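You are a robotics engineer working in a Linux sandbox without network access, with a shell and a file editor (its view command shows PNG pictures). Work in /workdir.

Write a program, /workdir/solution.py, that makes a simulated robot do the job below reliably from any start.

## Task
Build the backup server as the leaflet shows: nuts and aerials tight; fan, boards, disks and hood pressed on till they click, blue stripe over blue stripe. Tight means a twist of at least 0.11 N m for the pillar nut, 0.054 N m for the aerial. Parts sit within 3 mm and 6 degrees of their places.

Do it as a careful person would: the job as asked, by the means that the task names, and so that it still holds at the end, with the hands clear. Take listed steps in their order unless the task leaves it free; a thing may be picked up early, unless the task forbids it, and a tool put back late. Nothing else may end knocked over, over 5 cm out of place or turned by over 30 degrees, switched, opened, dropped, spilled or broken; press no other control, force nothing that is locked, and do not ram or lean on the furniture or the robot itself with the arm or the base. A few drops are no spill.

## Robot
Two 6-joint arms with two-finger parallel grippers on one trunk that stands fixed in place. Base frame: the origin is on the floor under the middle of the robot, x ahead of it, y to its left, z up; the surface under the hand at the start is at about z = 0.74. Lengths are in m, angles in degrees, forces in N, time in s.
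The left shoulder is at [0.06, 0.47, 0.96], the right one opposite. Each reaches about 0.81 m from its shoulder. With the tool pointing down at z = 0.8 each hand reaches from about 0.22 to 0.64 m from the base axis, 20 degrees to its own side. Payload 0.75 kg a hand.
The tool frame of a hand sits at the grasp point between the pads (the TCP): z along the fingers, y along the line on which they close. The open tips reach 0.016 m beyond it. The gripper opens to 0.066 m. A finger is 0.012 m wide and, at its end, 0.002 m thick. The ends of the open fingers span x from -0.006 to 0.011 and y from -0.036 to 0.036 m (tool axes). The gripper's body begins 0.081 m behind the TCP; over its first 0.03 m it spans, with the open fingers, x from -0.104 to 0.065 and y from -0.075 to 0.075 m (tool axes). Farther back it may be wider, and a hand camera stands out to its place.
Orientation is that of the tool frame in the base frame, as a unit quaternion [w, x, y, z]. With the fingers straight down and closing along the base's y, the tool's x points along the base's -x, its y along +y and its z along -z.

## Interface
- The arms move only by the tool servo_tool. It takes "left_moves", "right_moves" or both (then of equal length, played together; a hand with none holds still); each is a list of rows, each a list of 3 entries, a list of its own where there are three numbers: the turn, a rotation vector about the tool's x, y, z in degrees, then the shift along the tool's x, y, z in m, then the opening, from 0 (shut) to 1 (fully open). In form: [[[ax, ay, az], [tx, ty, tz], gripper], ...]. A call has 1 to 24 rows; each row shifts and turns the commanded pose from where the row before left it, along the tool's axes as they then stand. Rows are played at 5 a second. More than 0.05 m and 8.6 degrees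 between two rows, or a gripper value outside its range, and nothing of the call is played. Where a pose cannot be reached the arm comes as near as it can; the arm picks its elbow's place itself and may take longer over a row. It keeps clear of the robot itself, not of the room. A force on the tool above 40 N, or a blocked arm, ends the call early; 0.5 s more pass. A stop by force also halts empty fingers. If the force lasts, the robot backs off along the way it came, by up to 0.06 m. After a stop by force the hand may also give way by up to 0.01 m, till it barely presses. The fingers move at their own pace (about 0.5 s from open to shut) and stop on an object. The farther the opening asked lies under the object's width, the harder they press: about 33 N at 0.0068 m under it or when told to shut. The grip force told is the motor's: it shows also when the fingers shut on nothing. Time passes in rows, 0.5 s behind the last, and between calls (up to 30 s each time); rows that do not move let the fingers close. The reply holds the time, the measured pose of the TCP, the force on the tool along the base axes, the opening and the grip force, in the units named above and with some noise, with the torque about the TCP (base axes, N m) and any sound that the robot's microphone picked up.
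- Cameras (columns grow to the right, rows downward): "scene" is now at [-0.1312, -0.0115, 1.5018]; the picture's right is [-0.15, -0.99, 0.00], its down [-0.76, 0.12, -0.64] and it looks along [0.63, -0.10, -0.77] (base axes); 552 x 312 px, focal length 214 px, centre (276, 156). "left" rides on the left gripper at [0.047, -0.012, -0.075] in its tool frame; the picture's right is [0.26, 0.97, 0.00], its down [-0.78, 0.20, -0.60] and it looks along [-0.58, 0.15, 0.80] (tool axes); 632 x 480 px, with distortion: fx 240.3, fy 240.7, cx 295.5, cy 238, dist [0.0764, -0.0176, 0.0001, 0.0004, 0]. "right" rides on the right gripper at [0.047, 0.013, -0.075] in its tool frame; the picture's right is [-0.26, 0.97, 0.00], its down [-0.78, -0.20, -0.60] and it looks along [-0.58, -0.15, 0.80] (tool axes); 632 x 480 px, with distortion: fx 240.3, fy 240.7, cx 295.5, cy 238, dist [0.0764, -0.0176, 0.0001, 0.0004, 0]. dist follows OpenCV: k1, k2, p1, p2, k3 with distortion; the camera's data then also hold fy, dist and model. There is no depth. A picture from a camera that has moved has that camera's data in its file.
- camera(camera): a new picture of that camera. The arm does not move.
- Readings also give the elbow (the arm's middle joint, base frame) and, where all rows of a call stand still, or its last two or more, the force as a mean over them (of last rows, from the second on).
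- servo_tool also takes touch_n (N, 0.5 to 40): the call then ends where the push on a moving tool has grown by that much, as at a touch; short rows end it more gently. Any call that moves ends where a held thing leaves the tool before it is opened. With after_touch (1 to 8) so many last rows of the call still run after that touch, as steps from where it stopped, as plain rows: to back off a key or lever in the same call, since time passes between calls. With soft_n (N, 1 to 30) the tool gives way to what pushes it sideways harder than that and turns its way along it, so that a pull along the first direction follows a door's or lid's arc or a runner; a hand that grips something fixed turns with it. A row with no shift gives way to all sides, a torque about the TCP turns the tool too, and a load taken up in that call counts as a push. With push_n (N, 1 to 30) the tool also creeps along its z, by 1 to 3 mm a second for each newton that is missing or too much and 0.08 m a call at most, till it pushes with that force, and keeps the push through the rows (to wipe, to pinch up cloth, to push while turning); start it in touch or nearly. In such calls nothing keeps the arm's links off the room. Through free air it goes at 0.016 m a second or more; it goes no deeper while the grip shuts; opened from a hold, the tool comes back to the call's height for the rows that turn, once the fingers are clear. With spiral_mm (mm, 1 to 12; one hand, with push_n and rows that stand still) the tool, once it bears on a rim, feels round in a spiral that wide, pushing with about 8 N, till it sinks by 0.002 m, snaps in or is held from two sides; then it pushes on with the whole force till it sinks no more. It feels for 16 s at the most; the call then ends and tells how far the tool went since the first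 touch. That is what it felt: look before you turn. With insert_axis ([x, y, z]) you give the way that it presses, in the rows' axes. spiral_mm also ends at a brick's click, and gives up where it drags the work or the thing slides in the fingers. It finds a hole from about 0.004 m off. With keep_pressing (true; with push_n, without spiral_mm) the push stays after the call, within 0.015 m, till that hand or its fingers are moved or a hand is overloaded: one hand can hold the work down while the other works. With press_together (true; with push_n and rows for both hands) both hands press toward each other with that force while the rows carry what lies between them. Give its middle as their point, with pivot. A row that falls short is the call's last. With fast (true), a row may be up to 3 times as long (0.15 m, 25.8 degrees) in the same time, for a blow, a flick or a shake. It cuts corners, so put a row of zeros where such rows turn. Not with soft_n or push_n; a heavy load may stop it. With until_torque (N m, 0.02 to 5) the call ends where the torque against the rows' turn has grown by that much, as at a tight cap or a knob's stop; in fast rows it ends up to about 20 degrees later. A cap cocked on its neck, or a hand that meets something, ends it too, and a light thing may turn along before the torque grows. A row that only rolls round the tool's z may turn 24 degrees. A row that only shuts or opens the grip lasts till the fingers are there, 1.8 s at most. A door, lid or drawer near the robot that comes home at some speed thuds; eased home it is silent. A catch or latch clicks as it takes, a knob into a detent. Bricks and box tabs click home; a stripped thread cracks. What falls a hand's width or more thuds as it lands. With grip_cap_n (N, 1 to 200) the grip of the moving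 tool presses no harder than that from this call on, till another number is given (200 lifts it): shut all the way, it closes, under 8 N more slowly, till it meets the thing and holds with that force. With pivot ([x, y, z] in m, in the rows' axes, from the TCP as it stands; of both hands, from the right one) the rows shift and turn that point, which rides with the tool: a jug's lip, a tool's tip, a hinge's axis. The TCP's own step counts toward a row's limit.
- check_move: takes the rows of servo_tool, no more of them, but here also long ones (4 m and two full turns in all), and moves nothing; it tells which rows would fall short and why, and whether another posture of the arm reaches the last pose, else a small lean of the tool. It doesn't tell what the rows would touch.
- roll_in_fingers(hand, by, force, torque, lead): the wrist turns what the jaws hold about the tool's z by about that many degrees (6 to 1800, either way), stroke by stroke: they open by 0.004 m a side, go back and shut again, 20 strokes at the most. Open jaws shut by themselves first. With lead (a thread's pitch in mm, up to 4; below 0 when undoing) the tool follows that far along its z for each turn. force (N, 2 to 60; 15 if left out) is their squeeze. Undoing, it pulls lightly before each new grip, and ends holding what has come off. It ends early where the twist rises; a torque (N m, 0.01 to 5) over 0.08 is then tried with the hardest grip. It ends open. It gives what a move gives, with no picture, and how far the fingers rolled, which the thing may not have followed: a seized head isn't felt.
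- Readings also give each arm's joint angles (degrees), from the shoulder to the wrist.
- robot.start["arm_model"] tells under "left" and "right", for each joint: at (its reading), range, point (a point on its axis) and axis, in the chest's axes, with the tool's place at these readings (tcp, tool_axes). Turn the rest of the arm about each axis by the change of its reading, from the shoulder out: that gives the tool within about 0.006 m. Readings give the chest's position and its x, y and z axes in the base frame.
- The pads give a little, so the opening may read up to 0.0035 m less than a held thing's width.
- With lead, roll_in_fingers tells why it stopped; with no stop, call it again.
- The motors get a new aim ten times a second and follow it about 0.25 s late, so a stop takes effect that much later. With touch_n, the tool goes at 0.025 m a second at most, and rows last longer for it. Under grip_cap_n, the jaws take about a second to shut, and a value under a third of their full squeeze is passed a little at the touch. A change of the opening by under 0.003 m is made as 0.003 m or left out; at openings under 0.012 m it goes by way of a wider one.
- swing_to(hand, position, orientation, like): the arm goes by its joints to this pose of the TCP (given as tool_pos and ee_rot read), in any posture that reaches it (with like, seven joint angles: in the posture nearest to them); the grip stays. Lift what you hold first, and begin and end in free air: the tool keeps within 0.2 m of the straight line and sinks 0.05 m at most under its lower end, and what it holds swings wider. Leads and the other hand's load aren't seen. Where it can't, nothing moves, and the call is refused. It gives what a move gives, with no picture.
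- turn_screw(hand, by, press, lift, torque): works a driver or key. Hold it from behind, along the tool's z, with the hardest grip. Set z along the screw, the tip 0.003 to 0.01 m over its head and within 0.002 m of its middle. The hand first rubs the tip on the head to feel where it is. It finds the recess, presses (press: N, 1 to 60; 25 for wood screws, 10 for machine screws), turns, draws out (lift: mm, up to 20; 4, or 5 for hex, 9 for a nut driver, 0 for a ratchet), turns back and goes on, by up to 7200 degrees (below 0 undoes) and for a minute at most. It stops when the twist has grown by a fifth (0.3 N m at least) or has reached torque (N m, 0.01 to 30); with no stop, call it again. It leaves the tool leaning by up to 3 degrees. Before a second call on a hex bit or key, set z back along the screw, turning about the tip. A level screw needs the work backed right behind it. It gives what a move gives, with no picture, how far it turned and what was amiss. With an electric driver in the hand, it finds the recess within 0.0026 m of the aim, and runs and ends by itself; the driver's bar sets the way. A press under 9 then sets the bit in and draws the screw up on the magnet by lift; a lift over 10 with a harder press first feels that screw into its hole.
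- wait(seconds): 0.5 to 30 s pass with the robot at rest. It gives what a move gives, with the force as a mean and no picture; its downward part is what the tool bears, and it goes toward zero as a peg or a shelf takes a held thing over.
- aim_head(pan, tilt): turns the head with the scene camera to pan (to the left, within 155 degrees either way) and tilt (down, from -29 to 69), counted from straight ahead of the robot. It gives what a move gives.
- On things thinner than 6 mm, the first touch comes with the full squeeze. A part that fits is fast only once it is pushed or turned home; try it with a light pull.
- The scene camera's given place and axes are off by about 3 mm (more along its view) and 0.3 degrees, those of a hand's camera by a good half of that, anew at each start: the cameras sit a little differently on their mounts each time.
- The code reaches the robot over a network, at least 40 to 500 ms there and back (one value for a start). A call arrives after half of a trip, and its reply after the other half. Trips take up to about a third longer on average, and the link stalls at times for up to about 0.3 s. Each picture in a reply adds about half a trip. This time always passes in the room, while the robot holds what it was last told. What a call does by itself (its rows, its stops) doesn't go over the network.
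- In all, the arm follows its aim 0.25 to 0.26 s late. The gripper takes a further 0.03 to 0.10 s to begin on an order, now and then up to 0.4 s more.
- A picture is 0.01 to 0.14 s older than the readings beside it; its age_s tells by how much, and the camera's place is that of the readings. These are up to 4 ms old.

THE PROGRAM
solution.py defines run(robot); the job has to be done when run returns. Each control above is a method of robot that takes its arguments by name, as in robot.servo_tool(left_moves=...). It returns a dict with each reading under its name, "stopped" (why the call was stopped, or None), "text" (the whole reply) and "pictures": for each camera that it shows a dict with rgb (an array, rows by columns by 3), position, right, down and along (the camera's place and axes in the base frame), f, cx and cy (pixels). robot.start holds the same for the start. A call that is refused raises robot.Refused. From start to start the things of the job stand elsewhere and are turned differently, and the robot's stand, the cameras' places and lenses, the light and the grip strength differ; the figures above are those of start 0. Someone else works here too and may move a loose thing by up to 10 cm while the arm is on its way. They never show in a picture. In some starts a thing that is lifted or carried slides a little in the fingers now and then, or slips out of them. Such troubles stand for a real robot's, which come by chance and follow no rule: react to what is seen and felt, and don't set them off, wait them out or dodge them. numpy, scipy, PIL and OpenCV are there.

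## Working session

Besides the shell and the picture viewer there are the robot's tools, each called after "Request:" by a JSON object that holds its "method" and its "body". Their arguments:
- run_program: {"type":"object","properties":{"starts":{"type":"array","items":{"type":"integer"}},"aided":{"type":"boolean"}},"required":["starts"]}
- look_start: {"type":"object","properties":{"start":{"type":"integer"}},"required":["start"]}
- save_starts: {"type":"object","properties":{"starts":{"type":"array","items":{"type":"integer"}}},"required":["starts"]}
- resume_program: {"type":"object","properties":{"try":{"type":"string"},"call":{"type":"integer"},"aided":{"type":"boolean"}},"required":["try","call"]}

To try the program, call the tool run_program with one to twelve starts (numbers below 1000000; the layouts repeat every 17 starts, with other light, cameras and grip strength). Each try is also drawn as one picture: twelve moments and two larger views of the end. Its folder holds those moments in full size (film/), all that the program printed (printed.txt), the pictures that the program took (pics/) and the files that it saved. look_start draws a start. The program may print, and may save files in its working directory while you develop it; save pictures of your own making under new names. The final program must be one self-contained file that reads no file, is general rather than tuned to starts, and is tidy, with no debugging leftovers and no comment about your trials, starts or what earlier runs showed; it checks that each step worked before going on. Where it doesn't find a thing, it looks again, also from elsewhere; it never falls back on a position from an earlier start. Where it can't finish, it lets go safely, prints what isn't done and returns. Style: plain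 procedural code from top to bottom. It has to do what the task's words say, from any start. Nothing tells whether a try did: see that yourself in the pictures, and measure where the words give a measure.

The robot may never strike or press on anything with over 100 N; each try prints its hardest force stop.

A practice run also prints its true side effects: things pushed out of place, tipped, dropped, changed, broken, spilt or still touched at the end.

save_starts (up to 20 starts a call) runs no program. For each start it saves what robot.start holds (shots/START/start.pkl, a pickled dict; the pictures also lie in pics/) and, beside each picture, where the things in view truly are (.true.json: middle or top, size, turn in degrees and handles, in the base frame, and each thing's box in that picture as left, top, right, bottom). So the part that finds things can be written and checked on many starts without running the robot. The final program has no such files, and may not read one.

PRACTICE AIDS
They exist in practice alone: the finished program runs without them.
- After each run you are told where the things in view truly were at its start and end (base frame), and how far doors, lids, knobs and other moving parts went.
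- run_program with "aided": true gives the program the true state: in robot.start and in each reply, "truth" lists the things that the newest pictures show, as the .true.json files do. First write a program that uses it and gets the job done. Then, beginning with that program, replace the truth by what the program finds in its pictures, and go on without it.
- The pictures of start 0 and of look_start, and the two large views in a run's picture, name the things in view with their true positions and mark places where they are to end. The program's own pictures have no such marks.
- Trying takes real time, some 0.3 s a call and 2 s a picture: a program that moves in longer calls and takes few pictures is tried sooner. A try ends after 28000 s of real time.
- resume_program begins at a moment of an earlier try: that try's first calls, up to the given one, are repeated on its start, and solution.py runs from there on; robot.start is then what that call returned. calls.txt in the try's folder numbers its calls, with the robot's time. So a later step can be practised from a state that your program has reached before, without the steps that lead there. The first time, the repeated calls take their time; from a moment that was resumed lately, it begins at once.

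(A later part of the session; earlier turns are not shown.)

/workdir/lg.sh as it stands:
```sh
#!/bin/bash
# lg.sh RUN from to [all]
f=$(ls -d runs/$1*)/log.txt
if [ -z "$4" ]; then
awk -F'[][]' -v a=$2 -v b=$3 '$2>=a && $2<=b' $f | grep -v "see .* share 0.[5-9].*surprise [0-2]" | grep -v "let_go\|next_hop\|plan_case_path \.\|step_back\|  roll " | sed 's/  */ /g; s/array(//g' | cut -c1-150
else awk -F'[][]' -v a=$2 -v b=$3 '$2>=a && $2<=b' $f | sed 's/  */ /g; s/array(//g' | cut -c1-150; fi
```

Request:
{"method": "run_program", "body": {"starts": [178,179,180,181,182,183,184,185,186,187,188,189], "aided": true}}

```text
start 178: the program ran to its end; ended at 1764 s after 970 calls; force stops 0; side effects: none; picture: runs/071_start178/film.png
truly, at the start (base frame, m): server case middle [0.551, 0.131, 0.757], turned -82.0 degrees; processor middle [0.315, 0.025, 0.764], turned -83.0 degrees; heat sink middle [0.363, 0.243, 0.753], turned -78.0 degrees; pillar nut middle [0.281, 0.115, 0.747], turned -173.0 degrees; pillar nut middle [0.379, -0.088, 0.747], turned -18.0 degrees; cooling fan middle [0.374, 0.162, 0.746], turned -83.0 degrees; memory module middle [0.438, 0.399, 0.769], turned -87.0 degrees; memory module middle [0.44, 0.355, 0.769], turned -87.0 degrees; wireless card middle [0.376, 0.373, 0.77], turned -87.0 degrees; hard disk middle [0.555, 0.405, 0.789], turned -87.0 degrees; hard disk middle [0.557, 0.361, 0.789], turned -87.0 degrees; server hood middle [0.54, -0.095, 0.792], turned 0.0 degrees; aerial middle [0.332, -0.111, 0.796], turned -83.0 degrees; aerial middle [0.338, -0.155, 0.796], turned -83.0 degrees; peg holder middle [0.326, -0.061, 0.751], turned -83.0 degrees; slotted holder middle [0.489, 0.379, 0.754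], turned -87.0 degrees
truly, at the end (base frame, m): server case middle [0.399, 0.142, 0.757], turned 21.0 degrees; server hood middle [0.399, 0.142, 0.802], turned 21.0 degrees; aerial middle [0.311, 0.164, 0.882], turned 52.0 degrees; aerial middle [0.451, 0.217, 0.882], turned -80.0 degrees; webcam middle [0.425, 0.525, 0.749], turned -6.0 degrees; slotted holder middle [0.488, 0.379, 0.754], turned -87.0 degrees; brown pizza box left front ear middle [0.378, 0.681, 0.741], turned to -0.0 degrees (shut 90.0, open 0.0); brown pizza box inner wall middle [0.485, 0.624, 0.741], turned to -0.0 degrees (shut 90.0, open 0.0); usb hub middle [0.555, 0.53, 0.748], turned 5.0 degrees; brown pizza box wall top middle [0.485, 0.652, 0.741], turned to -0.0 degrees (shut 90.0, open 0.0); brown pizza box front wall middle [0.485, 0.681, 0.741], turned to -0.0 degrees (shut 90.0, open 0.0)
truly, parts that move: brown pizza box left front ear turns from 90 (shut) to 0 (open) degrees: -0 at the start, -0 to -0 on the way, -0 at the end; brown pizza box inner wall turns from 90 (shut) to 0 (open) degrees: -0 at the start, -0 to -0 on the way, -0 at the end; brown pizza box wall top turns from 90 (shut) to 0 (open) degrees: -0 at the start, -0 to -0 on the way, -0 at the end; brown pizza box front wall turns from 90 (shut) to 0 (open) degrees: -0 at the start, -0 to -0 on the way, -0 at the end
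[36] Setback with the processor: the fan is not where it was
[186] Setback with the nut 1: the nut 1 is not where it was
[244] Setback with the nut 1: the nut 1 is not where it was
[970] The server is built.

start 179: the program ran to its end; ended at 1292 s after 811 calls; force stops 0; side effects: none; picture: runs/071_start179/film.png
truly, at the start (base frame, m): server case middle [0.487, 0.055, 0.757], turned -79.0 degrees; processor middle [0.308, -0.07, 0.764], turned -96.0 degrees; heat sink middle [0.302, 0.138, 0.753], turned -105.0 degrees; pillar nut middle [0.358, 0.041, 0.747], turned -159.0 degrees; pillar nut middle [0.243, 0.069, 0.753], turned -173.0 degrees; cooling fan middle [0.268, 0.045, 0.746], turned -111.0 degrees; memory module middle [0.34, 0.284, 0.769], turned -97.0 degrees; memory module middle [0.334, 0.241, 0.769], turned -97.0 degrees; wireless card middle [0.274, 0.27, 0.77], turned -97.0 degrees; hard disk middle [0.456, 0.271, 0.789], turned -97.0 degrees; hard disk middle [0.451, 0.227, 0.789], turned -97.0 degrees; server hood middle [0.47, -0.177, 0.792], turned 175.0 degrees; aerial middle [0.294, -0.207, 0.796], turned -96.0 degrees; aerial middle [0.29, -0.251, 0.796], turned -96.0 degrees; peg holder middle [0.299, -0.157, 0.751], turned -96.0 degrees; slotted holder middle [0.386, 0.257, 0.754], turned -97.0 degrees
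truly, at the end (base frame, m): server case middle [0.39, 0.045, 0.757], turned -135.0 degrees; server hood middle [0.39, 0.045, 0.802], turned -135.0 degrees; aerial middle [0.479, 0.062, 0.882], turned -164.0 degrees; aerial middle [0.374, -0.045, 0.882], turned 13.0 degrees; webcam middle [0.375, 0.425, 0.749], turned -6.0 degrees; brown pizza box left front ear middle [0.328, 0.581, 0.741], turned to -0.0 degrees (shut 90.0, open 0.0); brown pizza box inner wall middle [0.435, 0.524, 0.741], turned to -0.0 degrees (shut 90.0, open 0.0); brown pizza box wall top middle [0.435, 0.552, 0.741], turned to -0.0 degrees (shut 90.0, open 0.0); brown pizza box front wall middle [0.435, 0.581, 0.741], turned to -0.0 degrees (shut 90.0, open 0.0); brown pizza box left side middle [0.328, 0.688, 0.741], turned to -0.0 degrees (shut 90.0, open 0.0); usb hub middle [0.505, 0.43, 0.748], turned 5.0 degrees; slotted holder middle [0.386, 0.257, 0.754], turned -97.0 degrees; brown pizza box middle [0.435, 0.688, 0.741], turned 0.0 degrees; brown pizza box right front ear middle [0.542, 0.581, 0.741], turned to -0.0 degrees (shut 90.0, open 0.0); peg holder middle [0.297, -0.157, 0.751], turned -97.0 degrees; brown pizza box left back ear middle [0.328, 0.795, 0.741], turned to 0.0 degrees (shut 90.0, open 0.0)
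truly, parts that move: brown pizza box left front ear turns from 90 (shut) to 0 (open) degrees: -0 at the start, -0 to -0 on the way, -0 at the end; brown pizza box inner wall turns from 90 (shut) to 0 (open) degrees: -0 at the start, -0 to -0 on the way, -0 at the end; brown pizza box wall top turns from 90 (shut) to 0 (open) degrees: -0 at the start, -0 to -0 on the way, -0 at the end; brown pizza box front wall turns from 90 (shut) to 0 (open) degrees: -0 at the start, -0 to -0 on the way, -0 at the end; brown pizza box left side turns from 90 (shut) to 0 (open) degrees: -0 at the start, -0 to -0 on the way, -0 at the end; brown pizza box right front ear turns from 90 (shut) to 0 (open) degrees: -0 at the start, -0 to -0 on the way, -0 at the end; brown pizza box left back ear turns from 90 (shut) to 0 (open) degrees: 0 at the start, 0 to 0 on the way, 0 at the end
[811] The server is built.

start 180: the program ran to its end; ended at 1379 s after 861 calls; force stops 0; side effects: none; picture: runs/071_start180/film.png
truly, at the start (base frame, m): server case middle [0.449, 0.006, 0.757], turned 0.0 degrees; processor middle [0.233, -0.073, 0.764], turned -80.0 degrees; heat sink middle [0.255, 0.1, 0.753], turned 95.0 degrees; pillar nut middle [0.54, -0.119, 0.747], turned 69.0 degrees; pillar nut middle [0.21, -0.209, 0.747], turned 170.0 degrees; cooling fan middle [0.24, 0.018, 0.746], turned 142.0 degrees; memory module middle [0.336, 0.235, 0.769], turned -95.0 degrees; memory module middle [0.332, 0.191, 0.769], turned -95.0 degrees; wireless card middle [0.271, 0.218, 0.77], turned -95.0 degrees; hard disk middle [0.453, 0.226, 0.789], turned -95.0 degrees; hard disk middle [0.449, 0.182, 0.789], turned -95.0 degrees; server hood middle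 [0.404, -0.201, 0.792], turned 102.0 degrees; aerial middle [0.255, -0.208, 0.796], turned -80.0 degrees; aerial middle [0.263, -0.252, 0.796], turned -80.0 degrees; slotted holder middle [0.384, 0.209, 0.754], turned -95.0 degrees; webcam middle [0.325, 0.375, 0.749], turned -6.0 degrees
truly, at the end (base frame, m): server case middle [0.332, 0.027, 0.757], turned 29.0 degrees; server hood middle [0.332, 0.027, 0.802], turned 29.0 degrees; aerial middle [0.241, 0.036, 0.882], turned 59.0 degrees; aerial middle [0.373, 0.109, 0.882], turned -133.0 degrees; brown pizza box left front ear middle [0.278, 0.531, 0.741], turned to -0.0 degrees (shut 90.0, open 0.0); webcam middle [0.325, 0.375, 0.749], turned -6.0 degrees; brown pizza box inner wall middle [0.385, 0.474, 0.741], turned to -0.0 degrees (shut 90.0, open 0.0); brown pizza box wall top middle [0.385, 0.502, 0.741], turned to -0.0 degrees (shut 90.0, open 0.0); brown pizza box front wall middle [0.385, 0.531, 0.741], turned to -0.0 degrees (shut 90.0, open 0.0); brown pizza box left side middle [0.278, 0.638, 0.741], turned to -0.0 degrees (shut 90.0, open 0.0); usb hub middle [0.455, 0.38, 0.748], turned 5.0 degrees; brown pizza box middle [0.385, 0.638, 0.741], turned 0.0 degrees; brown pizza box right front ear middle [0.492, 0.531, 0.741], turned to -0.0 degrees (shut 90.0, open 0.0); brown pizza box right side middle [0.492, 0.638, 0.741], turned to -0.0 degrees (shut 90.0, open 0.0); brown pizza box left back ear middle [0.278, 0.745, 0.741], turned to 0.0 degrees (shut 90.0, open 0.0); slotted holder middle [0.384, 0.21, 0.754], turned -95.0 degrees
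truly, parts that move: brown pizza box left front ear turns from 90 (shut) to 0 (open) degrees: -0 at the start, -0 to -0 on the way, -0 at the end; brown pizza box inner wall turns from 90 (shut) to 0 (open) degrees: -0 at the start, -0 to -0 on the way, -0 at the end; brown pizza box wall top turns from 90 (shut) to 0 (open) degrees: -0 at the start, -0 to -0 on the way, -0 at the end; brown pizza box front wall turns from 90 (shut) to 0 (open) degrees: -0 at the start, -0 to -0 on the way, -0 at the end; brown pizza box left side turns from 90 (shut) to 0 (open) degrees: -0 at the start, -0 to -0 on the way, -0 at the end; brown pizza box right front ear turns from 90 (shut) to 0 (open) degrees: -0 at the start, -0 to -0 on the way, -0 at the end; brown pizza box right side turns from 90 (shut) to 0 (open) degrees: -0 at the start, -0 to -0 on the way, -0 at the end; brown pizza box left back ear turns from 90 (shut) to 0 (open) degrees: 0 at the start, 0 to 0 on the way, 0 at the end
[861] The server is built.

start 181: the program ran to its end; ended at 1570 s after 957 calls; force stops 0; side effects: none; picture: runs/071_start181/film.png
truly, at the start (base frame, m): server case middle [0.526, 0.024, 0.757], turned -92.0 degrees; processor middle [0.3, -0.076, 0.764], turned -87.0 degrees; heat sink middle [0.3, 0.107, 0.753], turned -88.0 degrees; pillar nut middle [0.272, 0.22, 0.747], turned 148.0 degrees; pillar nut middle [0.237, 0.202, 0.747], turned -156.0 degrees; cooling fan middle [0.311, -0.007, 0.746], turned -86.0 degrees; memory module middle [0.401, 0.262, 0.769], turned -79.0 degrees; memory module middle [0.41, 0.219, 0.769], turned -79.0 degrees; wireless card middle [0.344, 0.228, 0.77], turned -79.0 degrees; hard disk middle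 [0.516, 0.285, 0.789], turned -79.0 degrees; hard disk middle [0.525, 0.241, 0.789], turned -79.0 degrees; server hood middle [0.48, -0.185, 0.792], turned -1.0 degrees; aerial middle [0.308, -0.213, 0.796], turned -87.0 degrees; aerial middle [0.31, -0.258, 0.796], turned -87.0 degrees; slotted holder middle [0.454, 0.25, 0.754], turned -79.0 degrees; webcam middle [0.375, 0.425, 0.749], turned -6.0 degrees
truly, at the end (base frame, m): server case middle [0.317, 0.045, 0.757], turned 164.0 degrees; server hood middle [0.317, 0.045, 0.802], turned 163.0 degrees; aerial middle [0.374, -0.026, 0.882], turned 29.0 degrees; aerial middle [0.23, 0.017, 0.882], turned 28.0 degrees; webcam middle [0.375, 0.425, 0.749], turned -6.0 degrees; brown pizza box left front ear middle [0.328, 0.581, 0.741], turned to -0.0 degrees (shut 90.0, open 0.0); brown pizza box inner wall middle [0.435, 0.524, 0.741], turned to -0.0 degrees (shut 90.0, open 0.0); brown pizza box wall top middle [0.435, 0.552, 0.741], turned to -0.0 degrees (shut 90.0, open 0.0); brown pizza box front wall middle [0.435, 0.581, 0.741], turned to -0.0 degrees (shut 90.0, open 0.0); usb hub middle [0.505, 0.43, 0.748], turned 5.0 degrees; brown pizza box left side middle [0.328, 0.688, 0.741], turned to -0.0 degrees (shut 90.0, open 0.0); brown pizza box middle [0.435, 0.688, 0.741], turned 0.0 degrees; slotted holder middle [0.454, 0.25, 0.754], turned -79.0 degrees; brown pizza box right front ear middle [0.542, 0.581, 0.741], turned to -0.0 degrees (shut 90.0, open 0.0); peg holder middle [0.303, -0.163, 0.751], turned -88.0 degrees; brown pizza box left back ear middle [0.328, 0.795, 0.741], turned to 0.0 degrees (shut 90.0, open 0.0)
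truly, parts that move: brown pizza box left front ear turns from 90 (shut) to 0 (open) degrees: -0 at the start, -0 to -0 on the way, -0 at the end; brown pizza box inner wall turns from 90 (shut) to 0 (open) degrees: -0 at the start, -0 to -0 on the way, -0 at the end; brown pizza box wall top turns from 90 (shut) to 0 (open) degrees: -0 at the start, -0 to -0 on the way, -0 at the end; brown pizza box front wall turns from 90 (shut) to 0 (open) degrees: -0 at the start, -0 to -0 on the way, -0 at the end; brown pizza box right front ear turns from 90 (shut) to 0 (open) degrees: -0 at the start, -0 to -0 on the way, -0 at the end; brown pizza box left side turns from 90 (shut) to 0 (open) degrees: -0 at the start, -0 to -0 on the way, -0 at the end; brown pizza box left back ear turns from 90 (shut) to 0 (open) degrees: 0 at the start, 0 to 0 on the way, 0 at the end
[511] Setback with the fan: the fan is not where it was
[957] The server is built.

start 182: the program ran to its end; ended at 1327 s after 820 calls; force stops 0; side effects: none; picture: runs/071_start182/film.png
truly, at the start (base frame, m): server case middle [0.492, 0.134, 0.757], turned -85.0 degrees; processor middle [0.306, 0.035, 0.764], turned -86.0 degrees; heat sink middle [0.267, 0.197, 0.753], turned -176.0 degrees; pillar nut middle [0.339, 0.163, 0.747], turned 179.0 degrees; cooling fan middle [0.363, 0.129, 0.746], turned 173.0 degrees; memory module middle [0.395, 0.339, 0.769], turned -78.0 degrees; memory module middle [0.404, 0.296, 0.769], turned -78.0 degrees; wireless card middle [0.337, 0.304, 0.77], turned -78.0 degrees; hard disk middle [0.509, 0.362, 0.789], turned -78.0 degrees; hard disk middle [0.518, 0.319, 0.789], turned -78.0 degrees; server hood middle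 [0.475, -0.072, 0.792], turned 6.0 degrees; aerial middle [0.316, -0.102, 0.796], turned -86.0 degrees; aerial middle [0.319, -0.146, 0.796], turned -86.0 degrees; peg holder middle [0.312, -0.052, 0.751], turned -86.0 degrees; webcam middle [0.375, 0.525, 0.749], turned -6.0 degrees; slotted holder middle [0.448, 0.327, 0.754], turned -78.0 degrees
truly, at the end (base frame, m): server case middle [0.425, 0.151, 0.757], turned 33.0 degrees; server hood middle [0.425, 0.151, 0.802], turned 33.0 degrees; aerial middle [0.334, 0.154, 0.882], turned -83.0 degrees; aerial middle [0.46, 0.235, 0.882], turned 108.0 degrees; webcam middle [0.375, 0.525, 0.749], turned -6.0 degrees; brown pizza box left front ear middle [0.328, 0.681, 0.741], turned to -0.0 degrees (shut 90.0, open 0.0); slotted holder middle [0.447, 0.327, 0.754], turned -78.0 degrees; brown pizza box inner wall middle [0.435, 0.624, 0.741], turned to -0.0 degrees (shut 90.0, open 0.0); usb hub middle [0.505, 0.53, 0.748], turned 5.0 degrees; brown pizza box wall top middle [0.435, 0.652, 0.741], turned to -0.0 degrees (shut 90.0, open 0.0); brown pizza box front wall middle [0.435, 0.681, 0.741], turned to -0.0 degrees (shut 90.0, open 0.0); brown pizza box left side middle [0.328, 0.788, 0.741], turned to -0.0 degrees (shut 90.0, open 0.0); brown pizza box right front ear middle [0.542, 0.681, 0.741], turned to -0.0 degrees (shut 90.0, open 0.0)
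truly, parts that move: brown pizza box inner wall turns from 90 (shut) to 0 (open) degrees: -0 at the start, -0 to -0 on the way, -0 at the end; brown pizza box left front ear turns from 90 (shut) to 0 (open) degrees: -0 at the start, -0 to -0 on the way, -0 at the end; brown pizza box wall top turns from 90 (shut) to 0 (open) degrees: -0 at the start, -0 to -0 on the way, -0 at the end; brown pizza box front wall turns from 90 (shut) to 0 (open) degrees: -0 at the start, -0 to -0 on the way, -0 at the end; brown pizza box left side turns from 90 (shut) to 0 (open) degrees: -0 at the start, -0 to -0 on the way, -0 at the end; brown pizza box right front ear turns from 90 (shut) to 0 (open) degrees: -0 at the start, -0 to -0 on the way, -0 at the end
[820] The server is built.

start 183: the program ran to its end; ended at 1745 s after 960 calls; force stops 0; side effects: none; picture: runs/071_start183/film.png
truly, at the start (base frame, m): server case middle [0.523, 0.093, 0.757], turned -89.0 degrees; processor middle [0.329, 0.008, 0.764], turned -90.0 degrees; heat sink middle [0.339, 0.149, 0.753], turned 20.0 degrees; pillar nut middle [0.417, 0.046, 0.747], turned -6.0 degrees; pillar nut middle [0.64, 0.035, 0.747], turned -137.0 degrees; cooling fan middle [0.533, 0.368, 0.746], turned -159.0 degrees; memory module middle [0.46, 0.296, 0.769], turned -90.0 degrees; memory module middle [0.459, 0.252, 0.769], turned -90.0 degrees; wireless card middle [0.397, 0.275, 0.77], turned -90.0 degrees; hard disk middle [0.577, 0.296, 0.789], turned -90.0 degrees; hard disk middle [0.576, 0.252, 0.789], turned -90.0 degrees; server hood middle [0.517, -0.133, 0.792], turned 6.0 degrees; aerial middle [0.329, -0.129, 0.796], turned -90.0 degrees; aerial middle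 [0.329, -0.174, 0.796], turned -90.0 degrees; peg holder middle [0.329, -0.079, 0.751], turned -90.0 degrees; slotted holder middle [0.509, 0.274, 0.754], turned -90.0 degrees
truly, at the end (base frame, m): server case middle [0.448, 0.074, 0.757], turned 37.0 degrees; server hood middle [0.448, 0.074, 0.802], turned 37.0 degrees; aerial middle [0.357, 0.07, 0.882], turned 25.0 degrees; aerial middle [0.477, 0.16, 0.882], turned -72.0 degrees; webcam middle [0.425, 0.475, 0.749], turned -6.0 degrees; brown pizza box left front ear middle [0.378, 0.631, 0.741], turned to -0.0 degrees (shut 90.0, open 0.0); brown pizza box inner wall middle [0.485, 0.574, 0.741], turned to -0.0 degrees (shut 90.0, open 0.0); brown pizza box wall top middle [0.485, 0.602, 0.741], turned to -0.0 degrees (shut 90.0, open 0.0); brown pizza box front wall middle [0.485, 0.631, 0.741], turned to -0.0 degrees (shut 90.0, open 0.0); usb hub middle [0.555, 0.48, 0.748], turned 5.0 degrees; brown pizza box left side middle [0.378, 0.738, 0.741], turned to -0.0 degrees (shut 90.0, open 0.0); slotted holder middle [0.509, 0.274, 0.754], turned -90.0 degrees
truly, parts that move: brown pizza box left front ear turns from 90 (shut) to 0 (open) degrees: -0 at the start, -0 to -0 on the way, -0 at the end; brown pizza box inner wall turns from 90 (shut) to 0 (open) degrees: -0 at the start, -0 to -0 on the way, -0 at the end; brown pizza box wall top turns from 90 (shut) to 0 (open) degrees: -0 at the start, -0 to -0 on the way, -0 at the end; brown pizza box front wall turns from 90 (shut) to 0 (open) degrees: -0 at the start, -0 to -0 on the way, -0 at the end; brown pizza box left side turns from 90 (shut) to 0 (open) degrees: -0 at the start, -0 to -0 on the way, -0 at the end
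[43] Setback with the processor: the heat sink is not where it was
[960] The server is built.

start 184: the program ran to its end; ended at 1805 s after 951 calls; force stops 2, the hardest at 41 N; side effects: none; picture: runs/071_start184/film.png
truly, at the start (base frame, m): server case middle [0.512, 0.005, 0.757], turned -101.0 degrees; processor middle [0.339, -0.114, 0.764], turned -96.0 degrees; heat sink middle [0.393, 0.302, 0.753], turned 91.0 degrees; pillar nut middle [0.385, 0.069, 0.747], turned 178.0 degrees; pillar nut middle [0.291, 0.157, 0.747], turned 172.0 degrees; cooling fan middle [0.368, 0.031, 0.746], turned -115.0 degrees; memory module middle [0.454, 0.213, 0.769], turned -91.0 degrees; memory module middle [0.453, 0.169, 0.769], turned -91.0 degrees; wireless card middle [0.391, 0.192, 0.77], turned -91.0 degrees; hard disk middle [0.571, 0.21, 0.789], turned -91.0 degrees; hard disk middle [0.57, 0.166, 0.789], turned -91.0 degrees; server hood middle [0.495, -0.243, 0.792], turned -5.0 degrees; aerial middle [0.326, -0.25, 0.796], turned -96.0 degrees; aerial middle [0.322, -0.295, 0.796], turned -96.0 degrees; webcam middle [0.425, 0.375, 0.749], turned -6.0 degrees; slotted holder middle [0.503, 0.19, 0.754], turned -91.0 degrees
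truly, at the end (base frame, m): server case middle [0.365, 0.036, 0.757], turned -101.0 degrees; server hood middle [0.365, 0.036, 0.802], turned -101.0 degrees; aerial middle [0.431, 0.099, 0.882], turned -23.0 degrees; aerial middle [0.401, -0.048, 0.882], turned -10.0 degrees; brown pizza box left front ear middle [0.378, 0.531, 0.741], turned to -0.0 degrees (shut 90.0, open 0.0); webcam middle [0.427, 0.375, 0.749], turned -6.0 degrees; brown pizza box left side middle [0.378, 0.638, 0.741], turned to -0.0 degrees (shut 90.0, open 0.0); brown pizza box inner wall middle [0.485, 0.474, 0.741], turned to -0.0 degrees (shut 90.0, open 0.0); brown pizza box wall top middle [0.485, 0.502, 0.741], turned to -0.0 degrees (shut 90.0, open 0.0); brown pizza box front wall middle [0.485, 0.531, 0.741], turned to -0.0 degrees (shut 90.0, open 0.0); peg holder middle [0.329, -0.202, 0.751], turned -96.0 degrees; brown pizza box middle [0.485, 0.638, 0.741], turned 0.0 degrees; usb hub middle [0.555, 0.38, 0.748], turned 5.0 degrees; brown pizza box left back ear middle [0.378, 0.745, 0.741], turned to 0.0 degrees (shut 90.0, open 0.0); brown pizza box right front ear middle [0.592, 0.531, 0.741], turned to -0.0 degrees (shut 90.0, open 0.0)
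truly, parts that move: brown pizza box left front ear turns from 90 (shut) to 0 (open) degrees: -0 at the start, -0 to -0 on the way, -0 at the end; brown pizza box inner wall turns from 90 (shut) to 0 (open) degrees: -0 at the start, -0 to -0 on the way, -0 at the end; brown pizza box left side turns from 90 (shut) to 0 (open) degrees: -0 at the start, -0 to -0 on the way, -0 at the end; brown pizza box wall top turns from 90 (shut) to 0 (open) degrees: -0 at the start, -0 to -0 on the way, -0 at the end; brown pizza box front wall turns from 90 (shut) to 0 (open) degrees: -0 at the start, -0 to -0 on the way, -0 at the end; brown pizza box left back ear turns from 90 (shut) to 0 (open) degrees: 0 at the start, 0 to 0 on the way, 0 at the end; brown pizza box right front ear turns from 90 (shut) to 0 (open) degrees: -0 at the start, -0 to -0 on the way, -0 at the end
[545] Setback with the fan: the fan does not go home
[951] The server is built.

start 185: the program ran to its end; ended at 1759 s after 871 calls; force stops 0; side effects: none; picture: runs/071_start185/film.png
truly, at the start (base frame, m): server case middle [0.539, 0.049, 0.757], turned -113.0 degrees; processor middle [0.378, -0.056, 0.764], turned -90.0 degrees; heat sink middle [0.348, 0.126, 0.753], turned -82.0 degrees; pillar nut middle [0.307, -0.177, 0.747], turned -124.0 degrees; pillar nut middle [0.339, 0.022, 0.747], turned -111.0 degrees; cooling fan middle [0.315, 0.305, 0.746], turned 151.0 degrees; memory module middle [0.455, 0.274, 0.769], turned -75.0 degrees; memory module middle [0.467, 0.232, 0.769], turned -75.0 degrees; wireless card middle [0.4, 0.237, 0.77], turned -75.0 degrees; hard disk middle [0.569, 0.304, 0.789], turned -75.0 degrees; hard disk middle [0.58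, 0.261, 0.789], turned -75.0 degrees; server hood middle [0.55, -0.173, 0.792], turned -2.0 degrees; aerial middle [0.379, -0.193, 0.796], turned -90.0 degrees; aerial middle [0.38, -0.238, 0.796], turned -90.0 degrees; slotted holder middle [0.509, 0.265, 0.754], turned -75.0 degrees; webcam middle [0.425, 0.425, 0.749], turned -6.0 degrees
truly, at the end (base frame, m): server case middle [0.355, 0.078, 0.757], turned 1.0 degrees; server hood middle [0.355, 0.078, 0.802], turned 1.0 degrees; aerial middle [0.279, 0.128, 0.882], turned 31.0 degrees; aerial middle [0.429, 0.131, 0.882], turned -133.0 degrees; webcam middle [0.425, 0.425, 0.749], turned -6.0 degrees; brown pizza box left front ear middle [0.378, 0.581, 0.741], turned to -0.0 degrees (shut 90.0, open 0.0); brown pizza box inner wall middle [0.485, 0.524, 0.741], turned to -0.0 degrees (shut 90.0, open 0.0); brown pizza box wall top middle [0.485, 0.552, 0.741], turned to -0.0 degrees (shut 90.0, open 0.0); brown pizza box front wall middle [0.485, 0.581, 0.741], turned to -0.0 degrees (shut 90.0, open 0.0); brown pizza box left side middle [0.378, 0.688, 0.741], turned to -0.0 degrees (shut 90.0, open 0.0); usb hub middle [0.555, 0.43, 0.748], turned 5.0 degrees; slotted holder middle [0.509, 0.265, 0.754], turned -75.0 degrees; brown pizza box middle [0.485, 0.688, 0.741], turned 0.0 degrees; brown pizza box right front ear middle [0.592, 0.581, 0.741], turned to -0.0 degrees (shut 90.0, open 0.0); peg holder middle [0.378, -0.143, 0.751], turned -90.0 degrees
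truly, parts that move: brown pizza box left front ear turns from 90 (shut) to 0 (open) degrees: -0 at the start, -0 to -0 on the way, -0 at the end; brown pizza box inner wall turns from 90 (shut) to 0 (open) degrees: -0 at the start, -0 to -0 on the way, -0 at the end; brown pizza box wall top turns from 90 (shut) to 0 (open) degrees: -0 at the start, -0 to -0 on the way, -0 at the end; brown pizza box front wall turns from 90 (shut) to 0 (open) degrees: -0 at the start, -0 to -0 on the way, -0 at the end; brown pizza box left side turns from 90 (shut) to 0 (open) degrees: -0 at the start, -0 to -0 on the way, -0 at the end; brown pizza box right front ear turns from 90 (shut) to 0 (open) degrees: -0 at the start, -0 to -0 on the way, -0 at the end
[141] Setback with the processor: the processor is off its seat
[871] The server is built.

start 186: the program ran to its end; ended at 705 s after 353 calls; force stops 0; side effects: none; picture: runs/071_start186/film.png
truly, at the start (base frame, m): server case middle [0.478, 0.073, 0.757], turned -81.0 degrees; processor middle [0.304, 0.021, 0.764], turned -90.0 degrees; heat sink middle [0.317, 0.16, 0.753], turned -90.0 degrees; cooling fan middle [0.301, 0.368, 0.746], turned -30.0 degrees; memory module middle [0.389, 0.283, 0.769], turned -89.0 degrees; memory module middle [0.389, 0.239, 0.769], turned -89.0 degrees; wireless card middle [0.326, 0.26, 0.77], turned -89.0 degrees; hard disk middle [0.506, 0.284, 0.789], turned -89.0 degrees; hard disk middle [0.506, 0.24, 0.789], turned -89.0 degrees; server hood middle [0.462, -0.14, 0.792], turned 1.0 degrees; aerial middle [0.304, -0.116, 0.796], turned -90.0 degrees; aerial middle [0.305, -0.161, 0.796], turned -90.0 degrees; peg holder middle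 [0.304, -0.066, 0.751], turned -90.0 degrees; slotted holder middle [0.438, 0.261, 0.754], turned -89.0 degrees; webcam middle [0.375, 0.475, 0.749], turned -6.0 degrees; usb hub middle [0.505, 0.48, 0.748], turned 5.0 degrees
truly, at the end (base frame, m): server case middle [0.435, 0.075, 0.757], turned 24.0 degrees; heat sink middle [0.405, 0.061, 0.775], turned 24.0 degrees; pillar nut middle [0.423, 0.021, 0.783], turned 66.0 degrees; cooling fan middle [0.301, 0.368, 0.746], turned -30.0 degrees; hard disk middle [0.506, 0.284, 0.789], turned -89.0 degrees; hard disk middle [0.506, 0.24, 0.789], turned -89.0 degrees; server hood middle [0.462, -0.14, 0.792], turned 1.0 degrees; aerial middle [0.304, -0.116, 0.796], turned -90.0 degrees; aerial middle [0.305, -0.161, 0.796], turned -90.0 degrees; slotted holder middle [0.438, 0.261, 0.754], turned -89.0 degrees; peg holder middle [0.304, -0.066, 0.751], turned -90.0 degrees; leaflet middle [0.754, 0.01, 0.873], turned -82.0 degrees; usb hub middle [0.505, 0.48, 0.748], turned 5.0 degrees; webcam middle [0.375, 0.475, 0.749], turned -6.0 degrees
truly, parts that move: brown pizza box inner wall turns from 90 (shut) to 0 (open) degrees: -0 at the start, -0 to -0 on the way, -0 at the end; brown pizza box front wall turns from 90 (shut) to 0 (open) degrees: -0 at the start, -0 to -0 on the way, -0 at the end; brown pizza box wall top turns from 90 (shut) to 0 (open) degrees: -0 at the start, -0 to -0 on the way, -0 at the end; brown pizza box left front ear turns from 90 (shut) to 0 (open) degrees: -0 at the start, -0 to -0 on the way, -0 at the end
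[278] Setback with the nut 2: no grip leads the nut 2 to its seat
[298] Setback with the nut 2: no grip leads the nut 2 to its seat
[298] Setback with the nut 2: no grip leads the nut 2 to its seat
[318] Setback with the nut 2: no grip leads the nut 2 to its seat
[318] Setback with the nut 2: no grip leads the nut 2 to its seat
[336] Setback with the nut 2: no grip leads the nut 2 to its seat
[336] Setback with the nut 2: no grip leads the nut 2 to its seat
[353] Setback with the nut 2: no grip leads the nut 2 to its seat
ABORT too many setbacks

start 187: the program ran to its end; ended at 1581 s after 957 calls; force stops 0; side effects: kit webcam tipped; kit webcam was pushed out of place; picture: runs/071_start187/film.png
truly, at the start (base frame, m): server case middle [0.513, -0.009, 0.757], turned -96.0 degrees; processor middle [0.313, -0.097, 0.764], turned -91.0 degrees; heat sink middle [0.309, 0.056, 0.753], turned -94.0 degrees; pillar nut middle [0.382, -0.076, 0.747], turned 24.0 degrees; pillar nut middle [0.234, -0.302, 0.747], turned -164.0 degrees; cooling fan middle [0.331, -0.012, 0.746], turned -92.0 degrees; memory module middle [0.359, 0.196, 0.769], turned -85.0 degrees; memory module middle [0.363, 0.153, 0.769], turned -85.0 degrees; wireless card middle [0.298, 0.17, 0.77], turned -85.0 degrees; hard disk middle [0.476, 0.206, 0.789], turned -85.0 degrees; hard disk middle [0.479, 0.162, 0.789], turned -85.0 degrees; server hood middle [0.461, -0.218, 0.792], turned -2.0 degrees; aerial middle [0.312, -0.234, 0.796], turned -91.0 degrees; aerial middle [0.311, -0.279, 0.796], turned -91.0 degrees; slotted holder middle [0.41, 0.178, 0.754], turned -85.0 degrees; peg holder middle [0.312, -0.184, 0.751], turned -91.0 degrees
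truly, at the end (base frame, m): server case middle [0.307, 0.021, 0.757], turned 169.0 degrees; heat sink middle [0.339, 0.016, 0.775], turned -11.0 degrees; wireless card middle [0.384, 0.062, 0.768], turned 169.0 degrees; server hood middle [0.307, 0.021, 0.802], turned 169.0 degrees; aerial middle [0.371, -0.044, 0.882], turned 20.0 degrees; aerial middle [0.223, -0.015, 0.882], turned 19.0 degrees; brown pizza box left front ear middle [0.328, 0.531, 0.741], turned to -0.0 degrees (shut 90.0, open 0.0); webcam middle [0.376, 0.367, 0.755], turned -18.0 degrees; brown pizza box inner wall middle [0.435, 0.474, 0.741], turned to -0.0 degrees (shut 90.0, open 0.0); brown pizza box wall top middle [0.435, 0.502, 0.741], turned to -0.0 degrees (shut 90.0, open 0.0); brown pizza box front wall middle [0.435, 0.531, 0.741], turned to -0.0 degrees (shut 90.0, open 0.0); brown pizza box left side middle [0.328, 0.638, 0.741], turned to -0.0 degrees (shut 90.0, open 0.0); brown pizza box middle [0.435, 0.638, 0.741], turned 0.0 degrees; usb hub middle [0.505, 0.38, 0.748], turned 5.0 degrees; brown pizza box right front ear middle [0.542, 0.531, 0.741], turned to -0.0 degrees (shut 90.0, open 0.0); brown pizza box left back ear middle [0.328, 0.745, 0.741], turned to 0.0 degrees (shut 90.0, open 0.0)
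truly, parts that move: brown pizza box left front ear turns from 90 (shut) to 0 (open) degrees: -0 at the start, -0 to -0 on the way, -0 at the end; brown pizza box inner wall turns from 90 (shut) to 0 (open) degrees: -0 at the start, -0 to -0 on the way, -0 at the end; brown pizza box wall top turns from 90 (shut) to 0 (open) degrees: -0 at the start, -0 to -0 on the way, -0 at the end; brown pizza box front wall turns from 90 (shut) to 0 (open) degrees: -0 at the start, -0 to -0 on the way, -0 at the end; brown pizza box left side turns from 90 (shut) to 0 (open) degrees: -0 at the start, -0 to -0 on the way, -0 at the end; brown pizza box right front ear turns from 90 (shut) to 0 (open) degrees: -0 at the start, -0 to -0 on the way, -0 at the end; brown pizza box left back ear turns from 90 (shut) to 0 (open) degrees: 0 at the start, 0 to 0 on the way, 0 at the end
[484] Setback with the fan: the fan is not where it was
[957] The server is built.

start 188: the program ran to its end; ended at 1653 s after 928 calls; force stops 0; side effects: none; picture: runs/071_start188/film.png
truly, at the start (base frame, m): server case middle [0.557, -0.017, 0.757], turned -83.0 degrees; processor middle [0.338, -0.078, 0.764], turned -98.0 degrees; heat sink middle [0.387, 0.008, 0.753], turned -95.0 degrees; pillar nut middle [0.323, -0.147, 0.761], turned 60.0 degrees; pillar nut middle [0.353, -0.249, 0.747], turned -175.0 degrees; cooling fan middle [0.372, 0.125, 0.746], turned -19.0 degrees; memory module middle [0.462, 0.257, 0.769], turned -95.0 degrees; memory module middle [0.458, 0.213, 0.769], turned -95.0 degrees; wireless card middle [0.397, 0.24, 0.77], turned -95.0 degrees; hard disk middle [0.578, 0.247, 0.789], turned -95.0 degrees; hard disk middle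 [0.575, 0.203, 0.789], turned -95.0 degrees; server hood middle [0.524, -0.247, 0.792], turned 2.0 degrees; aerial middle [0.319, -0.214, 0.796], turned -98.0 degrees; aerial middle [0.312, -0.258, 0.796], turned -98.0 degrees; slotted holder middle [0.509, 0.231, 0.754], turned -95.0 degrees; webcam middle [0.425, 0.375, 0.749], turned -6.0 degrees
truly, at the end (base frame, m): server case middle [0.34, 0.095, 0.757], turned -101.0 degrees; server hood middle [0.34, 0.095, 0.802], turned -101.0 degrees; aerial middle [0.404, 0.159, 0.882], turned 4.0 degrees; aerial middle [0.377, 0.012, 0.882], turned -9.0 degrees; brown pizza box left front ear middle [0.378, 0.531, 0.741], turned to -0.0 degrees (shut 90.0, open 0.0); webcam middle [0.425, 0.375, 0.749], turned -6.0 degrees; brown pizza box left side middle [0.378, 0.638, 0.741], turned to -0.0 degrees (shut 90.0, open 0.0); brown pizza box inner wall middle [0.485, 0.474, 0.741], turned to -0.0 degrees (shut 90.0, open 0.0); brown pizza box wall top middle [0.485, 0.502, 0.741], turned to -0.0 degrees (shut 90.0, open 0.0); brown pizza box front wall middle [0.485, 0.531, 0.741], turned to -0.0 degrees (shut 90.0, open 0.0); brown pizza box middle [0.485, 0.638, 0.741], turned 0.0 degrees; usb hub middle [0.555, 0.38, 0.748], turned 5.0 degrees; brown pizza box left back ear middle [0.378, 0.745, 0.741], turned to 0.0 degrees (shut 90.0, open 0.0); peg holder middle [0.326, -0.165, 0.751], turned -98.0 degrees; brown pizza box right front ear middle [0.592, 0.531, 0.741], turned to -0.0 degrees (shut 90.0, open 0.0); slotted holder middle [0.509, 0.233, 0.754], turned -96.0 degrees
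truly, parts that move: brown pizza box left front ear turns from 90 (shut) to 0 (open) degrees: -0 at the start, -0 to -0 on the way, -0 at the end; brown pizza box left side turns from 90 (shut) to 0 (open) degrees: -0 at the start, -0 to -0 on the way, -0 at the end; brown pizza box inner wall turns from 90 (shut) to 0 (open) degrees: -0 at the start, -0 to -0 on the way, -0 at the end; brown pizza box wall top turns from 90 (shut) to 0 (open) degrees: -0 at the start, -0 to -0 on the way, -0 at the end; brown pizza box front wall turns from 90 (shut) to 0 (open) degrees: -0 at the start, -0 to -0 on the way, -0 at the end; brown pizza box left back ear turns from 90 (shut) to 0 (open) degrees: 0 at the start, 0 to 0 on the way, 0 at the end; brown pizza box right front ear turns from 90 (shut) to 0 (open) degrees: -0 at the start, -0 to -0 on the way, -0 at the end
[581] Setback with the disk 1: the card holder is not where it was
[928] The server is built.

start 189: the program ran to its end; ended at 1666 s after 917 calls; force stops 0; side effects: none; picture: runs/071_start189/film.png
truly, at the start (base frame, m): server case middle [0.599, 0.05, 0.757], turned 0.0 degrees; processor middle [0.357, -0.026, 0.764], turned -88.0 degrees; heat sink middle [0.442, 0.122, 0.753], turned -6.0 degrees; pillar nut middle [0.338, 0.152, 0.747], turned -118.0 degrees; cooling fan middle [0.365, 0.057, 0.746], turned 8.0 degrees; memory module middle [0.487, 0.291, 0.769], turned -84.0 degrees; memory module middle [0.492, 0.247, 0.769], turned -84.0 degrees; wireless card middle [0.427, 0.263, 0.77], turned -84.0 degrees; hard disk middle [0.604, 0.302, 0.789], turned -84.0 degrees; hard disk middle [0.608, 0.258, 0.789], turned -84.0 degrees; server hood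 middle [0.569, -0.158, 0.792], turned -23.0 degrees; aerial middle [0.361, -0.163, 0.796], turned -88.0 degrees; aerial middle [0.363, -0.208, 0.796], turned -88.0 degrees; peg holder middle [0.36, -0.113, 0.751], turned -88.0 degrees; webcam middle [0.475, 0.425, 0.749], turned -6.0 degrees; slotted holder middle [0.539, 0.274, 0.754], turned -84.0 degrees
truly, at the end (base frame, m): server case middle [0.519, -0.119, 0.757], turned 122.0 degrees; server hood middle [0.519, -0.119, 0.802], turned 122.0 degrees; aerial middle [0.514, -0.21, 0.882], turned 76.0 degrees; aerial middle [0.435, -0.082, 0.882], turned 17.0 degrees; brown pizza box left front ear middle [0.428, 0.581, 0.741], turned to -0.0 degrees (shut 90.0, open 0.0); webcam middle [0.475, 0.425, 0.749], turned -6.0 degrees; brown pizza box inner wall middle [0.535, 0.524, 0.741], turned to -0.0 degrees (shut 90.0, open 0.0); brown pizza box left side middle [0.428, 0.688, 0.741], turned to -0.0 degrees (shut 90.0, open 0.0); brown pizza box wall top middle [0.535, 0.552, 0.741], turned to -0.0 degrees (shut 90.0, open 0.0); brown pizza box front wall middle [0.535, 0.581, 0.741], turned to -0.0 degrees (shut 90.0, open 0.0); slotted holder middle [0.539, 0.274, 0.754], turned -84.0 degrees; usb hub middle [0.605, 0.43, 0.748], turned 5.0 degrees
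truly, parts that move: brown pizza box left front ear turns from 90 (shut) to 0 (open) degrees: -0 at the start, -0 to -0 on the way, -0 at the end; brown pizza box inner wall turns from 90 (shut) to 0 (open) degrees: -0 at the start, -0 to -0 on the way, -0 at the end; brown pizza box left side turns from 90 (shut) to 0 (open) degrees: -0 at the start, -0 to -0 on the way, -0 at the end; brown pizza box wall top turns from 90 (shut) to 0 (open) degrees: -0 at the start, -0 to -0 on the way, -0 at the end; brown pizza box front wall turns from 90 (shut) to 0 (open) degrees: -0 at the start, -0 to -0 on the way, -0 at the end
[917] The server is built.
```

```bash
cd /workdir; ./lg.sh 071_start186 20 320 | grep -v "see\|push to\|held\|line_up\|take_again" | head -60
```

```text
[31] CHECKPOINT survey call 31
[31] plan_case_path done 19s 
[31] pick left heat sink [318 161 740 90 0] lean 0 w 46 at [ 0. 0. 14.]
[41] pick done 13s ('F [-1.4 -0.9 0.4] T [-0.04 -0.01 -0.03] w 45.1 sq 33', [-1.3, 0. , 0.1, -0. , -0. , -0. ]))
[43] put left [260 222 740 0 0]
[54] put done 18s F [-1.8 0.1 -3.9] T [-0.08 0.01 0. ] w 56.1 sq 0
[54] draw_case .
[54] pick left case [477 72 740 -82 0] lean 0 w 10 at [13. 0. 16.]
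[64] pick done 10s ('F [ 0.5 -2.5 4.7] T [ 0.17 -0.12 0.04] w 9.5 sq 34', [ 0.3, 0. , 0.2, 0. , -0.1, -0. ]))
[66] carrying [462.4 80.1 740.2 -80.2 -0. 0.1] [ 0.8 0. 0.1 -0.2 0.1 -0.2] load 5.0 F [ 9.8 -9.7 -9.7] T [-0.04 0.07 -0.06] w 9.5 sq 32 true [0.463, 0
[68] carrying [452.2 82. 740.9 -61.5 -0.2 0.1] [ 0.8 -0. 0.2 -0.3 0.3 -0. ] load 5.0 F [ 5.7 -6.3 -10.3] T [-0.19 0.03 -0.05] w 9.5 sq 33 true [0.453,
[70] carrying [452.9 82.3 740.2 -37.3 0.1 0.2] [ 0.7 -0.1 0.4 -0.7 0.1 0.1] load 5.0 F [-1.8 1.1 -2.5] T [ 0.01 0.16 -0.22] w 9.5 sq 33 true [0.453, 0
[72] carrying [459.2 71.2 740.6 -23.8 0.1 0.2] [ 0.7 -0.1 0.6 -0.7 0.1 0.1] load 5.0 F [-9.7 7.9 -3.2] T [ 0.03 -0.19 -0.1 ] w 9.5 sq 33 true [0.459, 
[74] carrying [459.6 66.7 740.5 -2.5 0.1 0.2] [ 0.8 0. 0.7 -0.4 -0.2 0.4] load 5.0 F [-2.9 1.5 -2.2] T [ 0.06 0.04 -0.34] w 9.5 sq 32 true [0.46, 0.06
[76] carrying [437.5 67.4 740.8 18.3 0.3 -0.1] [ 0.8 0. 0.9 -0.4 -0.3 0.1] load 5.0 F [ 9.4 -8.6 -10.6] T [ 0.03 0.06 -0.04] w 9.5 sq 33 true [0.438, 
[78] carrying [435.1 65.6 741.9 18.2 0.3 0. ] [ 0.8 0. 0.9 -0.4 -0.3 -0. ] load 5.0 F [ 2.8 -1.6 -11.5] T [-0.02 -0.13 -0.03] w 9.5 sq 33 true [0.435,
[83] draw_case done 35s ([ 1.8, -3.2, -0. , -0. , 0. , -0. ]), 'true [0.435, 0.067, 0.757] yaw 19.0 tilt 0 est-true [-0. -1. 0.]')
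[83] pick left processor [302 21 761 -90 0] lean 0 w 38 at [0. 0. 2.]
[93] pick done 8s ('F [-0.6 1.2 0.9] T [ 0.06 0.02 -0.03] w 36.3 sq 33', [ 0.3, -0. , -0.2, 0. , -0.2, -0. ]))
[108] BUILT processor True calls 77 real 119 true [0.404, 0.056, 0.76] yaw 19.0 tilt 0 est-true [-1. -0. -0.]
[108] CHECKPOINT done processor call 108
[108] pick left heat sink [259 222 740 0 0] lean 0 w 46 at [ 0. 0. 14.]
[117] pick done 9s ('F [ 0.6 -0.3 5.5] T [ 0.24 -0.09 0.02] w 45.1 sq 33', [ 1.5, 0. , -0.8, 0. , -0.1, 0. ]))
[134] BUILT heat sink True calls 26 real 30 true [0.404, 0.056, 0.775] yaw 19.0 tilt 0 est-true [-1. 0. 0.]
[134] CHECKPOINT done heat sink call 134
[134] pick left nut 1 [248 117 745 136 84] lean -97 w 15 at [ 0. 0. 28.]
[144] pick done 10s ('F [ 1.1 -1. 0.1] T [ 0.01 -0.05 0.01] w 14.5 sq 33', [-0.4, -0. , -0.7, -0. , -0. , 0. ]))
[146] put left [272 130 744 90 82]
[155] put done 9s F [-0.3 -0.2 -3.6] T [-0.03 -0.1 -0.02] w 24.6 sq 0
[155] pick left nut 1 [272 130 745 90 82] lean -44 w 15 at [ 0. 0. 28.]
[165] pick done 11s ('F [0.5 0.1 1.7] T [-0.09 0. -0.08] w 14.5 sq 33', [-0.2, 0. , -0.1, -0. , -0.1, -0. ]))
[167] put left [ 272 114 740 -150 0]
[178] put done 14s F [ 4.3 -2.2 -2.9] T [-0.03 -0.08 -0.01] w 24.6 sq 0
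[178] pick left nut 1 [ 272 113 740 -150 0] lean 0 w 15 at [ 0. 0. 29.]
[187] pick done 7s ('F [ 1.9 -3.6 0.3] T [ 0.07 0.06 -0.01] w 14.5 sq 33', [-0.4, 0. , 0.1, -0. , -0.2, 0. ]))
[202] start_thread left [-32 -43 25 -90 0]
[204] start_thread done 4s F [ 4.3 -5.6 8.4] T [0.09 0.07 0.04] w 14.7 sq 32
[278] BUILT nut 1 True calls 144 real 196 true [0.403, 0.023, 0.783] yaw -161.0 tilt 0 est-true [ 0. -1. 0.]
[278] CHECKPOINT done nut 1 call 278
[278] PRINT Setback with the nut 2: no grip leads the nut 2 to its seat
[278] CHECKPOINT setback1 call 278
[278] plan_case_path done 4s 
[278] draw_case .
[278] pick left case [426 72 740 12 0] lean 0 w 16 at [45. 0. 22.]
[289] pick done 14s ('F [ 2.4 -1. -0.6] T [-0.27 -0.13 -0.05] w 16.1 sq 33', [ 0.9, -0. , 1.3, -0. , -0.2, -0. ]))
[291] carrying [427.3 76.1 740.3 16.3 0.1 -0.3] [0.1 0.1 1.6 0.6 0.7 0.1] load 5.0 F [ 7.4 -8.7 -3.7] T [-0.06 -0.16 -0.16] w 16.1 sq 33 true [0.427, 
[293] carrying [438.5 83.8 743.1 17.6 0.8 -0.3] [ 0.1 0.1 1.6 0.8 0.7 -0.1] load 5.0 F [-2.3 2.4 -9.5] T [ 0.14 -0.41 -0.02] w 16.1 sq 33 true [0.438,
[298] draw_case done 27s ([-5. , -3.4, -0. , -0. , 0. , -0.8]), 'true [0.438, 0.086, 0.757] yaw 18.0 tilt 0 est-true [ 0. -1. 0.]')
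[298] PRINT Setback with the nut 2: no grip leads the nut 2 to its seat
[298] CHECKPOINT setback2 call 298
[298] PRINT Setback with the nut 2: no grip leads the nut 2 to its seat
[298] CHECKPOINT setback3 call 298
[298] plan_case_path done 2s 
[298] draw_case .
[298] pick left case [438 85 740 18 0] lean 0 w 16 at [45. 0. 22.]
[309] pick done 14s ('F [-1.4 0.7 0.1] T [-0.23 -0.29 -0.03] w 16.1 sq 33', [ 0.9, -0. , -0.5, -0. , 0.2, -0. ]))
[311] carrying [429.9 93.1 740.5 23.2 0.3 0. ] [ 0.7 0.1 -0.3 0.5 0.5 -0.2] load 5.0 F [ 8.5 -7.7 -8.5] T [ 0.04 -0.17 -0.03] w 16.1 sq 33 true [0.429
[313] carrying [429.6 93.4 740.9 23.1 0.5 0. ] [ 0.6 0.1 -0.3 0.6 0.5 -0.3] load 5.0 F [ 6.7 -5.5 -8.3] T [ 0.07 -0.36 0.14] w 16.1 sq 33 true [0.429,
[318] draw_case done 26s ([ 0.7, -1.2, -0. , -0. , 0. , -0.5]), 'true [0.428, 0.095, 0.757] yaw 24.0 tilt 0 est-true [ 1. -1. 0.]')
[318] PRINT Setback with the nut 2: no grip leads the nut 2 to its seat
```

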